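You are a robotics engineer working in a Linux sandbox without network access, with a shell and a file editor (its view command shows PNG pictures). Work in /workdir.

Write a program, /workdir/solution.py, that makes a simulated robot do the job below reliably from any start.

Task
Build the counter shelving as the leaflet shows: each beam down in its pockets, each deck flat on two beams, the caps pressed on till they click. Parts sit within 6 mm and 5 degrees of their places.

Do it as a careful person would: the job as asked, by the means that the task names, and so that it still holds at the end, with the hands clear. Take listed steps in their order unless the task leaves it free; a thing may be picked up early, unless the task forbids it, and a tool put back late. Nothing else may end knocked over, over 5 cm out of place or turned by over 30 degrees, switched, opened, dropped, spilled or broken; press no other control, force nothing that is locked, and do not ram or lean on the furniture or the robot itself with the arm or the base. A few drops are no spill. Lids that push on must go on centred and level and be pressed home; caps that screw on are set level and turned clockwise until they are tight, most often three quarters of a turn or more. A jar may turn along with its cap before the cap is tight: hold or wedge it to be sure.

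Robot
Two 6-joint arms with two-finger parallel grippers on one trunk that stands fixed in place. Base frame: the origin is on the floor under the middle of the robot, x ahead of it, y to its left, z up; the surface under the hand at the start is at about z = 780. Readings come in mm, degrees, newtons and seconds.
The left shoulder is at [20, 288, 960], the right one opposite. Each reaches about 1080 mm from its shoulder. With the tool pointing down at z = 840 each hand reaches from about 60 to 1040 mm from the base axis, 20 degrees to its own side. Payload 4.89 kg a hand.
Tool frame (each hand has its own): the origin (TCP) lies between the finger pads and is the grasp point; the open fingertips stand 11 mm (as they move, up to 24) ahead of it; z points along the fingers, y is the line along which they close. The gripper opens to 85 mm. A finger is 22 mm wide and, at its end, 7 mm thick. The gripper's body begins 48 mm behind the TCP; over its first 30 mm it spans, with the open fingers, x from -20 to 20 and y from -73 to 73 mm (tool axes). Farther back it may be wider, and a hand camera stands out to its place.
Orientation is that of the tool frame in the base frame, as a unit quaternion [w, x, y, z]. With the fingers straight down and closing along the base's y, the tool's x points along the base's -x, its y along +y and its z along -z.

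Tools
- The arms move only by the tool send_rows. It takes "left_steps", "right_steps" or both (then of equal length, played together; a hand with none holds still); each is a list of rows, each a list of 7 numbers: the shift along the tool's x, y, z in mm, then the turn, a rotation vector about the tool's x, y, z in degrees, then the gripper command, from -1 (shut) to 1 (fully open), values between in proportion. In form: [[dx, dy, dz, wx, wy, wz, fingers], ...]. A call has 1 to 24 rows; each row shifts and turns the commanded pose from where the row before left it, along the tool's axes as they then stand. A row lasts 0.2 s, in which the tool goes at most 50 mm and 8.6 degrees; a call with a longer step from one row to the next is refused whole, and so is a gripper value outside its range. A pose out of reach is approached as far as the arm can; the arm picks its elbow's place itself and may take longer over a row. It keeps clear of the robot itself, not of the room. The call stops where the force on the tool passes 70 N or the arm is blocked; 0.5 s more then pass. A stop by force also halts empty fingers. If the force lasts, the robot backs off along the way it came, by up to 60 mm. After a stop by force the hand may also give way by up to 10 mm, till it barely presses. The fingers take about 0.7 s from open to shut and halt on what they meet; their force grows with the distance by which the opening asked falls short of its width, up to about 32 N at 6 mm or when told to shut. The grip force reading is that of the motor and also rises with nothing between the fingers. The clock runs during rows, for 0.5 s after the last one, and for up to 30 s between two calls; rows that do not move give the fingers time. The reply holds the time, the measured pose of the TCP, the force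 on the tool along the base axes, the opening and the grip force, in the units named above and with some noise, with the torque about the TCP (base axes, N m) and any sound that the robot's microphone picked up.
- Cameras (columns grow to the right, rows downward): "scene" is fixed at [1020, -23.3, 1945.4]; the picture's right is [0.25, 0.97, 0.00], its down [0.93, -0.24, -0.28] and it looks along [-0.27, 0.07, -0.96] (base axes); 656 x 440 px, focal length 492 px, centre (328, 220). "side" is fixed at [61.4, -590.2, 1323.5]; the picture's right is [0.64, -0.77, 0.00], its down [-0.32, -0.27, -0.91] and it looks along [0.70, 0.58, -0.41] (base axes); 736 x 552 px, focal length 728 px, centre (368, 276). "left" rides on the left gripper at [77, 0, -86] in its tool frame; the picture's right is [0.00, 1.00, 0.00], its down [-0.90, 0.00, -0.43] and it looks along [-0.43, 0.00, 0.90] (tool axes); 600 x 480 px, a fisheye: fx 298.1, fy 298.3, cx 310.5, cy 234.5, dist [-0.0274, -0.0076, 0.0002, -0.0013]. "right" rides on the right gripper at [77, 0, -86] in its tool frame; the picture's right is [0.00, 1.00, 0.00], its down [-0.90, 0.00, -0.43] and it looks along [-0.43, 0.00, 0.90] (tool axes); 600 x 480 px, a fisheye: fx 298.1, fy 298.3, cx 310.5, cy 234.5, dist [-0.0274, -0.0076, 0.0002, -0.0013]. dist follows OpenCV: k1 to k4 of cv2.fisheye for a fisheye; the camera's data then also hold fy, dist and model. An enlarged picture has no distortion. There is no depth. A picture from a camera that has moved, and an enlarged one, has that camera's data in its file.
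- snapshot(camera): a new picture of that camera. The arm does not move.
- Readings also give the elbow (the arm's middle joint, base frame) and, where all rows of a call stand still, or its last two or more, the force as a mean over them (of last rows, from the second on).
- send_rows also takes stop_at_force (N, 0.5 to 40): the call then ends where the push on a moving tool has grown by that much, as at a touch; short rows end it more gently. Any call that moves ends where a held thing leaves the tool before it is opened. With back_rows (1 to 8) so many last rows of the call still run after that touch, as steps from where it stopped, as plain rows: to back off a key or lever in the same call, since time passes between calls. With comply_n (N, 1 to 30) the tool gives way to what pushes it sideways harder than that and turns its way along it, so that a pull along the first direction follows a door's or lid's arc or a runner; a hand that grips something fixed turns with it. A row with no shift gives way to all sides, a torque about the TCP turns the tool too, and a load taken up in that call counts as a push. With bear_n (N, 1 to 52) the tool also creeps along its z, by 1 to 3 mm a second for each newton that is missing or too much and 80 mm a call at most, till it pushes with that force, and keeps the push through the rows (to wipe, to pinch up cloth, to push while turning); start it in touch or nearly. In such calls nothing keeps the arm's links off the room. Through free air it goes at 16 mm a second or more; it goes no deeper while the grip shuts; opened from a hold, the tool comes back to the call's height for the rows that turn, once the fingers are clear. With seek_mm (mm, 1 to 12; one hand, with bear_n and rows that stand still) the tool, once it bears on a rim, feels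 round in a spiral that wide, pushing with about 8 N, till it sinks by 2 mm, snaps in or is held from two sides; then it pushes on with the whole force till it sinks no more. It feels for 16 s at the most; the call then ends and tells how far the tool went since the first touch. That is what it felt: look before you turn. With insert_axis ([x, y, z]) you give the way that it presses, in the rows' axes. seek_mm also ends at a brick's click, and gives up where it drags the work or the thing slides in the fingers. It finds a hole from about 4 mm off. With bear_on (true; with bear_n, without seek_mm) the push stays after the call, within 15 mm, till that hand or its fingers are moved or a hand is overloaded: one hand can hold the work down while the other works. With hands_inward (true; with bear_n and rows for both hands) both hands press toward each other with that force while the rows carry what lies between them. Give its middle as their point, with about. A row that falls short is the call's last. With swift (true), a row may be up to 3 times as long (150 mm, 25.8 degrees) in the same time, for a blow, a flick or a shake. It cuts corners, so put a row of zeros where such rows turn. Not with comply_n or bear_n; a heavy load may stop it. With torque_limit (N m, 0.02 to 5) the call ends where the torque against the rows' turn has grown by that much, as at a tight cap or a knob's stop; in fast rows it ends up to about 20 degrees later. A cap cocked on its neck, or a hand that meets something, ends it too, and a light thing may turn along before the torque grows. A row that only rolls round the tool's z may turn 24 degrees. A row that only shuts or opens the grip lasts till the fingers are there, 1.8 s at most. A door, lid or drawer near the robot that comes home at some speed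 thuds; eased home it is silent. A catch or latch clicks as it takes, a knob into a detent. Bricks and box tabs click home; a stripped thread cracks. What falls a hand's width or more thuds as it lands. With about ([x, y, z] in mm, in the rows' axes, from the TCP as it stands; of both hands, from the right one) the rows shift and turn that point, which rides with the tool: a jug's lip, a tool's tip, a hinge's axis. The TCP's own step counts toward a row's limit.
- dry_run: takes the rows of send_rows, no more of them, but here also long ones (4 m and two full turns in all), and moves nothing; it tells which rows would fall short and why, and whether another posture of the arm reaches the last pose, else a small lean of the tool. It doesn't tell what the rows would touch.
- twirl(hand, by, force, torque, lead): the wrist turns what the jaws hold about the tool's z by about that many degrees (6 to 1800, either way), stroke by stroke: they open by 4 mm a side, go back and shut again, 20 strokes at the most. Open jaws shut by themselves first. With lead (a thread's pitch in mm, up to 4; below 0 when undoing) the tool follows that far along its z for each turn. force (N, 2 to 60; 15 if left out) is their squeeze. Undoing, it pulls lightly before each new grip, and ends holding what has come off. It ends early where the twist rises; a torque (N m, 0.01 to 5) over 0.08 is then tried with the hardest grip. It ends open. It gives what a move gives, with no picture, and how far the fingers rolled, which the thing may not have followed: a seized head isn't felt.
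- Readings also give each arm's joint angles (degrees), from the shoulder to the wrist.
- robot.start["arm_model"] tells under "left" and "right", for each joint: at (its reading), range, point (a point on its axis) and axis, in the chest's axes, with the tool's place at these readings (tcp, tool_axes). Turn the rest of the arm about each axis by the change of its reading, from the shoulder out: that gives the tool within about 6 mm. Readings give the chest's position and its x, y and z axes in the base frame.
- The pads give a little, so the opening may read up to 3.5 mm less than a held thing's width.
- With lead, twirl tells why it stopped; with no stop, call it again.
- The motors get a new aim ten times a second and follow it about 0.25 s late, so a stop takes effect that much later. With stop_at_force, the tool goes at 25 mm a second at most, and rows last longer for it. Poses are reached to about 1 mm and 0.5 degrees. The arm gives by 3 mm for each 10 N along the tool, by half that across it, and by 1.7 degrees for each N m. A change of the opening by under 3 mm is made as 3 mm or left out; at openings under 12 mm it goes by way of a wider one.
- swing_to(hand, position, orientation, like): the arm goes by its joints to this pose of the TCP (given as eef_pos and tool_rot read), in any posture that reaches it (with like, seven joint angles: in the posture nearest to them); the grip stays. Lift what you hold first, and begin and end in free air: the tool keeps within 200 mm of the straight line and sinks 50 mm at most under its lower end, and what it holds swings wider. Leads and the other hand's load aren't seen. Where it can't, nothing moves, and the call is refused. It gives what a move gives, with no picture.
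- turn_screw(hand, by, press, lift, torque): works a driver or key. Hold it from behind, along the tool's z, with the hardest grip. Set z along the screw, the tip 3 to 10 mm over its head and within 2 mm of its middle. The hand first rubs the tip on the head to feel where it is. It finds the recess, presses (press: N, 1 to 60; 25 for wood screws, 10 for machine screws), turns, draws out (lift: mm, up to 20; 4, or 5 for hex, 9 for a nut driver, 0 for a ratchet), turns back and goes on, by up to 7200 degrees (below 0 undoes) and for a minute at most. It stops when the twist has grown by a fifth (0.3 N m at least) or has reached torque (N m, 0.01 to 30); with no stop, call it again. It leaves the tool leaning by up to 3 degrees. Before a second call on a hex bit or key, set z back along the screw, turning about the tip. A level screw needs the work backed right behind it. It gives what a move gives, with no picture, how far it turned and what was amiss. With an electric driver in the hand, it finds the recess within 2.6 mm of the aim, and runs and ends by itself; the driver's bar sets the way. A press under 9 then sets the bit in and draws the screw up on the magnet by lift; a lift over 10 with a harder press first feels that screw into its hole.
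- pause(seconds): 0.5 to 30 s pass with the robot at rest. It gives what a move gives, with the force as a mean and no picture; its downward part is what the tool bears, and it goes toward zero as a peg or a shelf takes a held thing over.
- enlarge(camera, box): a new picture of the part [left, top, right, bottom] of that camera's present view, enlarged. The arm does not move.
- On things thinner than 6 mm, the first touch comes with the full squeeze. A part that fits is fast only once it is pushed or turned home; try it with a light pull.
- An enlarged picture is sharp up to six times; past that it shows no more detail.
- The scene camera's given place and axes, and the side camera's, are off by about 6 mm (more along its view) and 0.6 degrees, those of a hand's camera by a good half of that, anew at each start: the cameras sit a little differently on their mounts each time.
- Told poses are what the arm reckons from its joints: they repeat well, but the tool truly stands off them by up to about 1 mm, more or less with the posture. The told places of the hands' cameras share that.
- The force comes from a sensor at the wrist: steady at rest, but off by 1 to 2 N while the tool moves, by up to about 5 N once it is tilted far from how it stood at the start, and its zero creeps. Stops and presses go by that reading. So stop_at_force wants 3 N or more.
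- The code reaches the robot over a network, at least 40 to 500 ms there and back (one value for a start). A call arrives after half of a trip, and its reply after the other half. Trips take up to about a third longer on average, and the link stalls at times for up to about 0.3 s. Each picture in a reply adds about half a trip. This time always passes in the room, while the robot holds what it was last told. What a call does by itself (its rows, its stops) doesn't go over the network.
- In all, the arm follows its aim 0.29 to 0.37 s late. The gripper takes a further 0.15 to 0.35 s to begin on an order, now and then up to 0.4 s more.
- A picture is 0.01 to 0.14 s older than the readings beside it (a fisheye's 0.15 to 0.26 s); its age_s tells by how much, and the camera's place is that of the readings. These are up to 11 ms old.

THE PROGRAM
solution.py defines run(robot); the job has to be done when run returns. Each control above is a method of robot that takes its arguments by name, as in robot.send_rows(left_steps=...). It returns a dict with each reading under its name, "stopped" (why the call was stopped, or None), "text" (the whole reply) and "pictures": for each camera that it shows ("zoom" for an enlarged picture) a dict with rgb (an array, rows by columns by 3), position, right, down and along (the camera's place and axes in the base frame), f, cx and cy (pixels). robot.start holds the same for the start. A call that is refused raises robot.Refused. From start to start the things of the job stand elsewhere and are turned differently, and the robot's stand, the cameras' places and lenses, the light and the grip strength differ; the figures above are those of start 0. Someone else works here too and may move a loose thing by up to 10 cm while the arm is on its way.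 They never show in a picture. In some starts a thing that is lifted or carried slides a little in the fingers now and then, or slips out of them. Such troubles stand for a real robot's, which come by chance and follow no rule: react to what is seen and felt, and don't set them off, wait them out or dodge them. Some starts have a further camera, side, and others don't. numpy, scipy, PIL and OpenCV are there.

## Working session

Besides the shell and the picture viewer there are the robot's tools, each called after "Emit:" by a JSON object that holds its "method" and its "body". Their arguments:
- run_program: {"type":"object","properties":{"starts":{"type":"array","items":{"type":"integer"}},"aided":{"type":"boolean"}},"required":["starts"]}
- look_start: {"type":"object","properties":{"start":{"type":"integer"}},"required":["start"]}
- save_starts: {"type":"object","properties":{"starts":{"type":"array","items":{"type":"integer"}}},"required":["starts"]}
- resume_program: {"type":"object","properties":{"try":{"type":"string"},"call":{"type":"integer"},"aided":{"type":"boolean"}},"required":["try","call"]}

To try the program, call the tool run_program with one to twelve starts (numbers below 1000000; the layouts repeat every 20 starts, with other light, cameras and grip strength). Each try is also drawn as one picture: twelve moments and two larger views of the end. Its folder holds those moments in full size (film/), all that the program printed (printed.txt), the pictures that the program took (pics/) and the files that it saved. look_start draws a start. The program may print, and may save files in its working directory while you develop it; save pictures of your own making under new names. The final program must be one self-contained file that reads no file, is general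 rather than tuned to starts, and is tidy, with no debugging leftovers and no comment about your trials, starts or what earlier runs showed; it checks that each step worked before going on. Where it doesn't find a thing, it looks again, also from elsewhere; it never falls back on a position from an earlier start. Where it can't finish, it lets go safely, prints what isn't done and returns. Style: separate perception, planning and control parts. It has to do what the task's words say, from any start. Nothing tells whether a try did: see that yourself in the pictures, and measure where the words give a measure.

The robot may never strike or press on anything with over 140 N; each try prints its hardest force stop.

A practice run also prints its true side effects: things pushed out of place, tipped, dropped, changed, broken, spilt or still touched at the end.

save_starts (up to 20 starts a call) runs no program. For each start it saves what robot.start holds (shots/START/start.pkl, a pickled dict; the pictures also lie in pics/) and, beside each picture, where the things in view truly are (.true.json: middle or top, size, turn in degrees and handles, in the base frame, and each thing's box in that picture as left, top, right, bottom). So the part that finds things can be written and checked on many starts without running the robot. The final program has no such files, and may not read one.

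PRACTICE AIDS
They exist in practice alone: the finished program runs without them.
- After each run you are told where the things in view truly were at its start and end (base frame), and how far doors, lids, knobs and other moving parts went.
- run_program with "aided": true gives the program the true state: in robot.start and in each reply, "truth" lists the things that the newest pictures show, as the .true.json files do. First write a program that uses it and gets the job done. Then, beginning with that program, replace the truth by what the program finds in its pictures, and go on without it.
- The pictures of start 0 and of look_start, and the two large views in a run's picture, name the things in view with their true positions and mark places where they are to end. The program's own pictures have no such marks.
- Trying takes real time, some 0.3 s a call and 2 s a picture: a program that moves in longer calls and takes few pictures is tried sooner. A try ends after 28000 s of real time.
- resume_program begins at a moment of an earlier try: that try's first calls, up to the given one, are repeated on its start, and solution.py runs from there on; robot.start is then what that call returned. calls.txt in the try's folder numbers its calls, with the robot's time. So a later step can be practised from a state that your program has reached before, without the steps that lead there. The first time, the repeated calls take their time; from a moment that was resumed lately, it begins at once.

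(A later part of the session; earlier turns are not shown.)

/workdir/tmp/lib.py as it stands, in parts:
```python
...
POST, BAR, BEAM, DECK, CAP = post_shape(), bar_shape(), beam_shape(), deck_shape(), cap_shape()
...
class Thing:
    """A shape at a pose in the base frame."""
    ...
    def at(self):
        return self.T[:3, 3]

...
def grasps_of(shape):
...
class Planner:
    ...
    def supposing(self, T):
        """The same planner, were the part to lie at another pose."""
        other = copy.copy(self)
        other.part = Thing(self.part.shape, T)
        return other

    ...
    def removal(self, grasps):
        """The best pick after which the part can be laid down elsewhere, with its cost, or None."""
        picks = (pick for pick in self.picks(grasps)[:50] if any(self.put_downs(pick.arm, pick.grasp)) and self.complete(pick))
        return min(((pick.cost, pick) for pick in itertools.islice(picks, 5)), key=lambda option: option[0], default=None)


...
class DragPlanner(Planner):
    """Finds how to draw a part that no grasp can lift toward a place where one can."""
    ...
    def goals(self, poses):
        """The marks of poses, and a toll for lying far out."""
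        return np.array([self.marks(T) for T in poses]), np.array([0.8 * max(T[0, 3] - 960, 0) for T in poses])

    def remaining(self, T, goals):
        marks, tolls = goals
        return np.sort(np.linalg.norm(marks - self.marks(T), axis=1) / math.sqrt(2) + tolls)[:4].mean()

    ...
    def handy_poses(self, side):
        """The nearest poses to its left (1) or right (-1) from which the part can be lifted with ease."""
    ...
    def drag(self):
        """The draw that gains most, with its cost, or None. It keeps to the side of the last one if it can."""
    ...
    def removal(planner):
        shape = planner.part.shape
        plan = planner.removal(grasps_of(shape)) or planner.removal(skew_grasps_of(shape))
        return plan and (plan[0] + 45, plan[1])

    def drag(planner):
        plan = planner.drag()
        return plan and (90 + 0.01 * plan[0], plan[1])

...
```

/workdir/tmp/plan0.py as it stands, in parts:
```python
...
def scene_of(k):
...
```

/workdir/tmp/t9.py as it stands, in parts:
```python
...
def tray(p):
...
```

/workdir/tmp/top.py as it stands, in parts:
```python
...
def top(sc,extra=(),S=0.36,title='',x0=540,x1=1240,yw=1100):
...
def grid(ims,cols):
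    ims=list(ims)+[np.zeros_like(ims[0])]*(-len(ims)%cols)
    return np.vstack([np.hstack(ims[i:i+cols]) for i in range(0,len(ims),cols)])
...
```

View /workdir/tmp/m1.png

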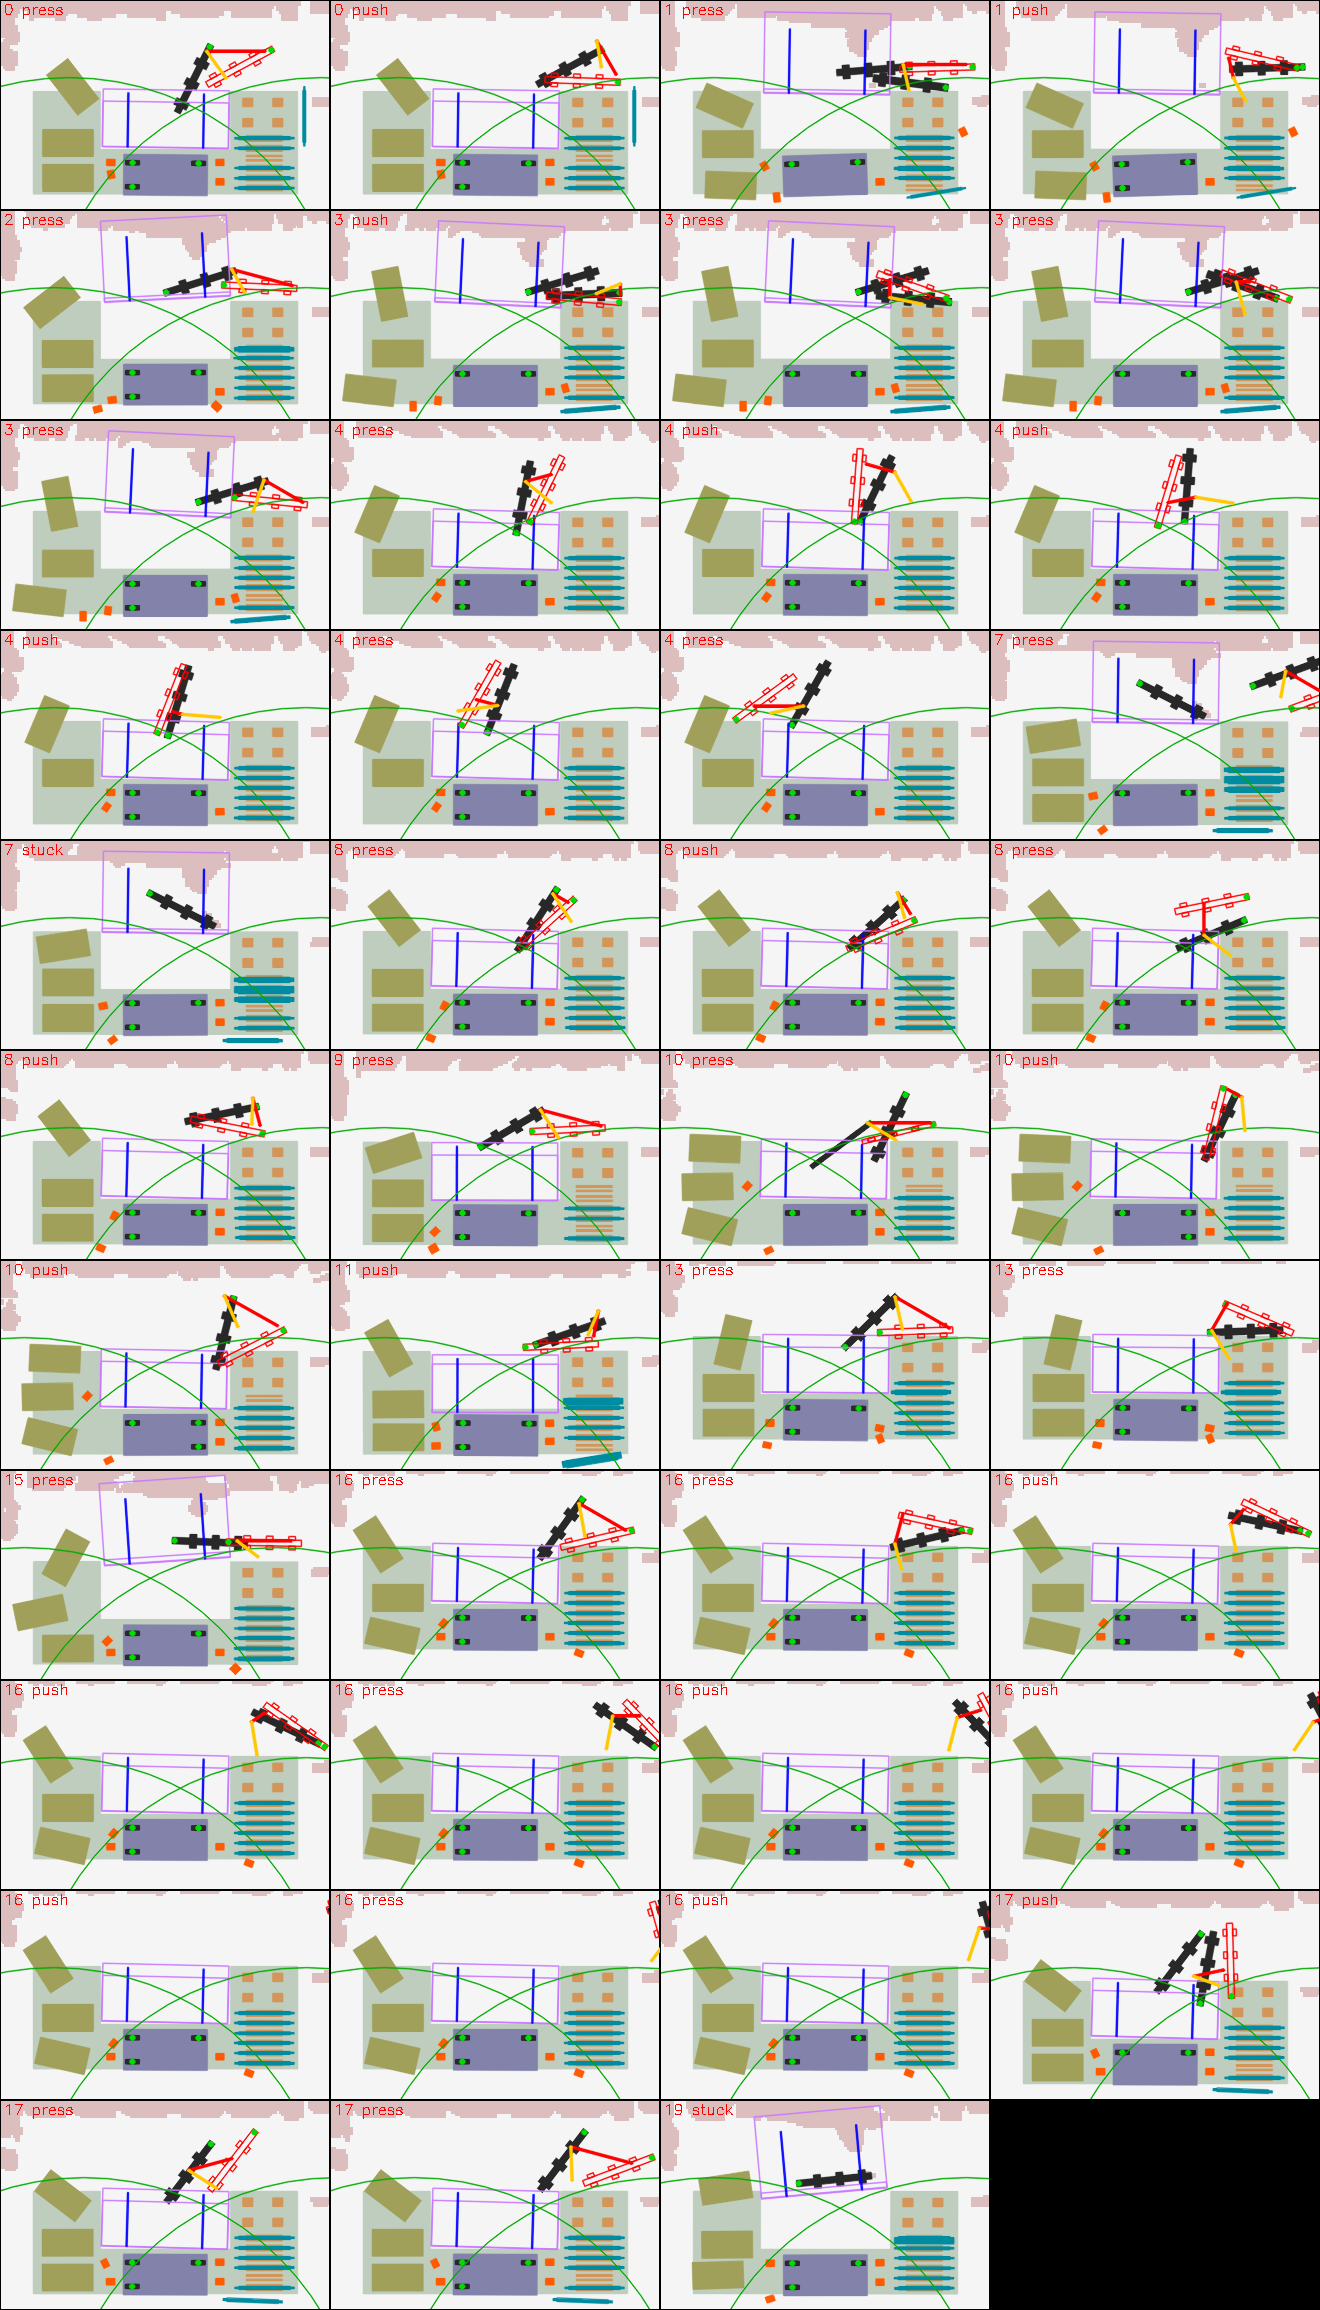

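```bash
cd /workdir/tmp; cat > u3.py <<'E'
from plan1 import *
k=16; sc=scene_of(k)
posts=sorted([t for t in sc.loose if t.shape is POST],key=lambda t:t.at[0]); print([say(p) for p in posts],sc.tray.at)
for p in posts[:-1]: sc.loose.remove(p)
p=posts[-1]; ims=[]
for it in range(4):
    pl=DragPlanner(sc,p,ARMS); t0=time.time()
    H=pl.handy_poses(-1); t1=time.time()
    g=pl.goals(H)
    print(say(p),'rem',round(pl.remaining(p.T,g)),f'{t1-t0:.1f}s',[say(Thing(POST,T))[:-10] for T in H[:5]], 'removal ok',[bool(pl.supposing(T).removal(grasps_of(POST))) for T in H[:3]])
    c,dr=pl.drag(); print('   ->',round(pl.remaining(dr.end,g)))
    ims.append(top(sc,[Thing(POST,T) for T in H[:4]],S=.45,yw=1500)[0]); p.T=dr.end; sc.drag_side=dr.side
cv2.imwrite('m1.png',grid(ims,2))
E
export OMP_NUM_THREADS=1; python3 u3.py
```

```text
['[ 755 -410  801] az-179 el0 roll90', '[ 793 -171  807] az-177 el3 roll41', '[ 868 -590  794] az-46 el0 roll1', '[1047 -171  789] az144 el1 roll1'] [708.04  49.6  788.04]
[1047 -171  789] az144 el1 roll1 rem 237 1.6s ['[1047 -171  789] az64', '[1087 -171  789] az-156', '[1047 -211  789] az64', '[1047 -251  789] az64', '[1087 -251  789] az-156'] removal ok [True, True, True]
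   -> 172
[1013 -290  789] az103 el1 roll1 rem 187 0.8s ['[1053 -290  789] az63', '[1053 -330  789] az63', '[1053 -370  789] az63', '[1053 -290  789] az43', '[1053 -410  789] az123'] removal ok [False, False, False]
   -> 129
[1064 -317  789] az77 el1 roll1 rem 153 0.8s ['[1064 -317  789] az57', '[1064 -357  789] az57', '[1064 -317  789] az37', '[1064 -397  789] az57', '[1064 -317  789] az17'] removal ok [False, False, False]
   -> 130
[1081 -353  789] az64 el1 roll1 rem 178 0.8s ['[1081 -353  789] az44', '[1081 -353  789] az24', '[1081 -433  789] az44', '[1041 -393  789] az124', '[1041 -433  789] az124'] removal ok [True, True, False]
   -> 168
```

View /workdir/tmp/m1.png

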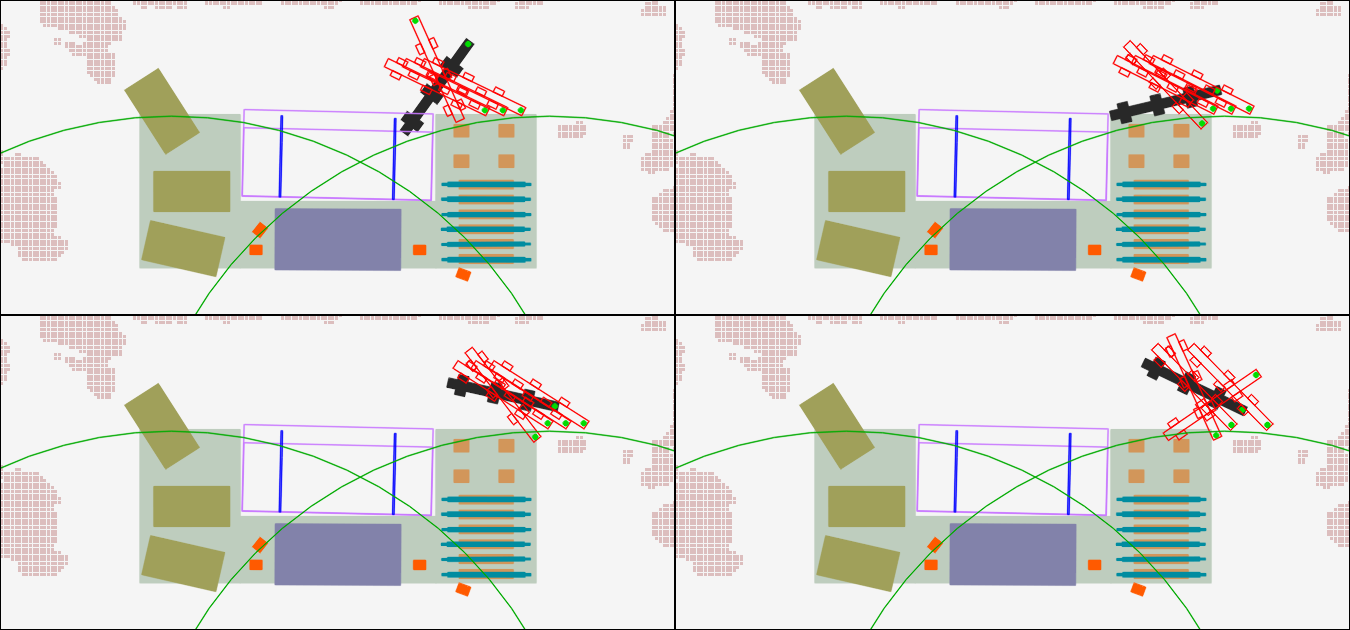

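```bash
cd /workdir; wc -l src/*.py; ls tmp | head -100; ls runs | tail
```

```text
    73 src/a_geometry.py
    66 src/b_kinematics.py
   345 src/c_shapes.py
   113 src/d_camera.py
   181 src/e_fit.py
   333 src/f_find.py
   151 src/g_paths.py
   407 src/h_plans.py
   184 src/h_shifts.py
    65 src/i_views.py
   197 src/k_arm.py
   238 src/m_watch.py
   253 src/n_handle.py
   123 src/p_job.py
  2729 total
ba0.py
ba1.py
build.sh
cal
chk.py
data.py
dev.py
e1.py
e2.py
e3.py
e4.py
e5.py
e6.py
e7.py
e8.py
epi.pkl
exp_base.py
kin0.py
lib.py
lib.sh
m1.png
m2.png
m3.png
m_007_start0.png
m_007_start19.png
mont.py
plan0.py
plan1.py
plan2.py
plan2.txt
pp.py
replay.py
show.sh
src_026
sum.sh
t1.py
t10.py
t11.py
t12.py
t13.py
t14.py
t15.py
t16.py
t17.py
t18.py
t19.py
t2.py
t20.py
t21.py
t22.py
t23.py
t24.py
t3.py
t4.py
t5.py
t6.py
t7.py
t8.py
t9.py
top.py
u1.py
u2.py
u3.py
v1.py
v2.py
v3.py
v4.py
x.sh
019_start18
020_start18
021_start18
022_start18
023_start18
024_start18
025_start18
026_start0
026_start13
027_start0
```

```bash
cd /workdir; cat src/h_shifts.py
```

```text
# ---------------------------------------------------------------- planning: drawing a part within reach

PRESS_SPOTS = {POST: [z * Z for z in both(0, 25, 50, 75, 95, 112)], BEAM: [x * X for x in both(0, 35, 70)], CAP: [0 * Z], DECK: []}
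PUSH_SPOTS = {POST: [z * Z for z in both(0, 38, 75, 113)], BEAM: [x * X for x in both(0, 60)], CAP: [0 * Z],
              DECK: [(0, y, 20) for y in both(0, 24)] + [(x, y, 2) for x in both(0, 55) for y in both(28)]}
GYRATION = {POST: 110.0, BEAM: 80.0, DECK: 70.0, CAP: 12.0}
FINGERTIP_CORNERS = np.vstack([box(11, 6.6, (fingertip(0),) * 2), box(7.5, 12.5, (fingertip(0) - 6,) * 2)])
DRAG_STEP = 15.0


class Drag:
    """A way to move a part along with the shut fingertips, pressed on its top or set against its side."""

    def __init__(self, arm, part, tools, end, pressed, side):
        self.arm, self.part, self.tools, self.end, self.pressed, self.side, self.cost = arm, part, tools, end, pressed, side, 0.0


def trailed(part, contact, step, count):
    """Yields the poses of a part that is drawn along by one point, step by step."""
    T, local = part.T, apply(inv(part.T), contact)
    for _ in range(count):
        point = apply(T, local)
        lever = (point - T[:3, 3]) * (1, 1, 0)
        turn = math.degrees(np.cross(lever, step)[2] / (GYRATION[part.shape] ** 2 + lever @ lever))
        T = pose(point + step, rot(Z, turn)) @ pose(-point) @ T
        yield T


class DragPlanner(Planner):
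    """Finds how to draw a part that no grasp can lift toward a place where one can."""

    def marks(self, T):
        corners = self.part.shape.solids[0]
        return apply(T, corners[[0, 7]])[:, :2].ravel()

    def goals(self, poses):
        """The marks of poses, and a toll for lying far out."""
        return np.array([self.marks(T) for T in poses]), np.array([0.8 * max(T[0, 3] - 960, 0) for T in poses])

    def remaining(self, T, goals):
        marks, tolls = goals
        return np.sort(np.linalg.norm(marks - self.marks(T), axis=1) / math.sqrt(2) + tolls)[:4].mean()

    def blocked(self, obstacles):
        """A test of whether the part, moved to another pose, runs into the obstacles or comes close to the clutter."""
        spheres, clutter = self.part.shape.spheres[::1 + len(self.part.shape.spheres) // 90], self.scene.clutter
        start = moved(self.part.T, spheres)
        slope = np.ptp(np.sort(apply(self.part.T, self.part.shape.solids[0])[:, 2])[:4])
        rise = (slope > 3) * min(slope, MAT_THICKNESS) * Z
        least, berth = np.minimum(obstacles.gaps(start), 0) - 3, np.minimum(clutter.gaps(start), 25) - 5
        return lambda T: (obstacles.gaps(moved(shifted(T, rise), spheres)) < least).any() or (clutter.gaps(moved(T, spheres)) < berth).any()

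    def handy_poses(self, side):
        """The nearest poses to its left (1) or right (-1) from which the part can be lifted with ease."""
        part, blocked = self.part, self.blocked(self.fixed)
        grasps = [g for g in grasps_of(part.shape) if (part.T @ g.T)[2, 2] < -0.5 and g.firm(part)]
        grasps = sorted(grasps, key=lambda g: g.cost)[:90]
        poses = [pose(part.at + shift * (1, side, 1), rot(Z, yaw) @ part.T[:3, :3])
                 for shift in sheet((-320, 160), (0, 440), 40) for yaw in range(-120, 121, 20)]
        poses.sort(key=lambda T: self.remaining(part.T, self.goals([T])))

        def handy(T):
            if any(blocked(blend(part.T, T, t)) for t in (1, 0.5, 0.25, 0.75)) or blocked(shifted(T, 45 * Z)):
                return False
            picks = self.supposing(T).reachable(grasps)
            return any(pick.cost - pick.grasp.cost < 3 and self.hand_room(shifted(pick.T, 40 * Z), pick.opening) > 9
                       and pick.arm.kinematics.posture(shifted(pick.T, 70 * Z)) is not None for pick in picks)

        return list(itertools.islice(filter(handy, poses[:1200]), 20))

    def contacts(self):
        """The points of the part's surface that the fingertips may take it by, each with the way into the surface."""
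        part, found = self.part, {}
        level = [sign * unit(axis * (1, 1, 0)) for axis in part.T[:3, :3].T if abs(axis[2]) < 0.5 for sign in (1, -1)]
        for spot, way in [*itertools.product(PRESS_SPOTS[part.shape], [-Z]), *itertools.product(PUSH_SPOTS[part.shape], level)]:
            outside = apply(part.T, spot) - 300 * way
            depth = Solids([part]).entry(outside, way[None])[0]
            if depth < 300:
                found[tuple(np.round(np.r_[(outside + depth * way) / 12, way]))] = outside + depth * way, way
        return list(found.values())

    def touches(self, arm, contact, way):
        """Tool poses that set the shut fingertips on a point of the surface, each with its cost and the pose just before it."""
        outward, own, pressed = contact - arm.shoulder, Solids([self.part]), way[2] < 0
        fingers = hand_spheres(0)[hand_spheres(0)[:, 2] > -40]
        for swing, pitch, roll in itertools.product(range(-90, 91, 15), (18, 27, 38, 52, 70), both(15, 45, 75)):
            R = rot(Z, math.degrees(math.atan2(outward[1], outward[0])) + swing) @ rot(Y, pitch + 90) @ rot(Z, roll + 180)
            tips = FINGERTIP_CORNERS @ R.T
            T = before = pose(contact - tips[tips[:, 2].argmin()] - 3.0 * (not pressed) * Z, R)
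            if arm.kinematics.posture(T) is None:
                continue
            if not pressed:
                backs = np.arange(0, 50, 4.0)
                gaps = own.gaps((moved(T, fingers) - backs[:, None, None] * np.r_[way, 0]).reshape(-1, 4)).reshape(len(backs), -1).min(1)
                T, before = (shifted(T, -backs[np.argmax(gaps > least)] * way) for least in (-1.0, 4.0))
            q = arm.kinematics.posture(before)
            room = -1 if q is None or q[2] < 10 else self.hand_room(before, 0)
            if room > 2 and own.clearance(moved(before, hand_spheres(0)), 5) > (-1.5 if pressed else 3.5) and self.space(arm, 0).arm_room(q) > 4:
                cost = 2 * room_cost(room) + comfort_cost(q, arm.kinematics) + 0.1 * abs(roll) + self.scene.failure_cost(before)
                yield cost + 0.1 * abs(pitch - 45), arm, before, T

    def strokes(self, contact, way, goals):
        """Straight draws of one point that bring the part nearer to the goals: the cost, step, count and end pose."""
        blocked, crowded, start = self.blocked(self.fixed), self.blocked(self.solids), self.remaining(self.part.T, goals)
        for bearing in range(0, 360, 15):
            step, toll, best = DRAG_STEP * rot(Z, bearing) @ X, 0.0, 5.0
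            lever = (contact - self.part.at) @ unit(step)
            for count, T in enumerate(trailed(self.part, contact, step, 14), 1):
                gain = start - self.remaining(T, goals)
                glancing = not way[2] and angle_between(T[:3, :3] @ self.part.T[:3, :3].T @ way, step) > 33
                if gain < best - 25 or glancing or blocked(T):
                    break
                toll += 4 * crowded(T) + 0.01 * max(-lever, 0)
                if gain - toll > best:
                    best = gain - toll
                    yield 0.7 * start - best * (0.75 if way[2] else 1), step, count, T

    def drag(self):
        """The draw that gains most, with its cost, or None. It keeps to the side of the last one if it can."""
        sides = [(side, self.goals(poses)) for side in (1, -1) for poses in [self.handy_poses(side)] if poses]
        options = []
        for contact, way in self.contacts() if sides else ():
            strokes = [(cost + 60 * (side == -self.scene.drag_side), side, *rest)
                       for side, goals in sides for cost, *rest in self.strokes(contact, way, goals)]
            touches = sorted((touch for arm in self.arms if strokes for touch in self.touches(arm, contact, way)), key=lambda touch: touch[0])
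            options += [(0.6 * awkward + cost, way[2] < 0, *touch, *stroke)
                        for cost, *stroke in strokes for awkward, *touch in touches[:4] + touches[4::1 + len(touches) // 8]]
        for cost, pressed, arm, before, T, side, step, count, end in sorted(options, key=lambda option: option[0]):
            tools = [before] + [shifted(T, k * step) for k in range(1, count + 1)]
            q = arm.kinematics.posture(tools[-1])
            if q is not None and q[2] > 10 and self.hand_room(tools[-1], 0) > 2 \
                    and self.passable(self.space(arm, 0), [shifted(before, 12 * Z), before, tools[-1], shifted(tools[-1], 12 * Z)], 0, 2):
                return cost, Drag(arm, self.part, tools, end, pressed, side)
        return None


# ---------------------------------------------------------------- planning: the next move

def next_move(scene, arms, parts):
    """What is best done next with one of these parts: a pick to build it in or to lay it elsewhere, or a drag; or None."""
    planners = [DragPlanner(scene, part, arms) for part in parts]

    def direct(planner):
        # Beams that lie on their side suit only some of the slots, so they are used when they can be.
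        plan = planner.direct(grasps_of(planner.part.shape))
        return plan and (plan[0] - 30 * (planner.part.shape is BEAM and planner.part.T[2, 2] < 0.7), plan[1])

    def removal(planner):
        shape = planner.part.shape
        plan = planner.removal(grasps_of(shape)) or planner.removal(skew_grasps_of(shape))
        return plan and (plan[0] + 45, plan[1])

    def drag(planner):
        plan = planner.drag()
        return plan and (90 + 0.01 * plan[0], plan[1])

    cost, move = np.inf, None
    for kind, least in ((direct, 0), (removal, 50), (drag, 95)):
        if cost > least:
            cost, move = min([(cost, move), *filter(None, map(kind, planners))], key=lambda plan: plan[0])
    if move:
        move.cost = cost
    return move


def in_the_way(scene, parts):
    """The other loose parts that lie close to these."""
    wanted = Solids(parts)
    return [other for other in scene.loose if other not in parts and wanted.clearance(other.spheres()) < 25]


def fingertip_press(scene, arms, point):
    """The arm and the tool pose that best set the shut fingertips on a point from above."""
    options = []
    for arm, yaw in itertools.product(arms, range(0, 360, 30)):
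        T = pose(point + fingertip(0) * Z, rot(Z, yaw) @ rot(Y, 180))
        q = arm.kinematics.posture(T)
        if q is not None and Space(arm.kinematics, scene.solids(), arm.parked_other, 0).room(arm.kinematics.posture(shifted(T, 9 * Z))) > 5:
            options.append((comfort_cost(q, arm.kinematics) + 0.01 * sweep(arm.resting, q) + scene.failure_cost(T), arm, T))
    if not options:
        raise Trouble("no hand can press there")
    return min(options, key=lambda option: option[0])[1:]
```

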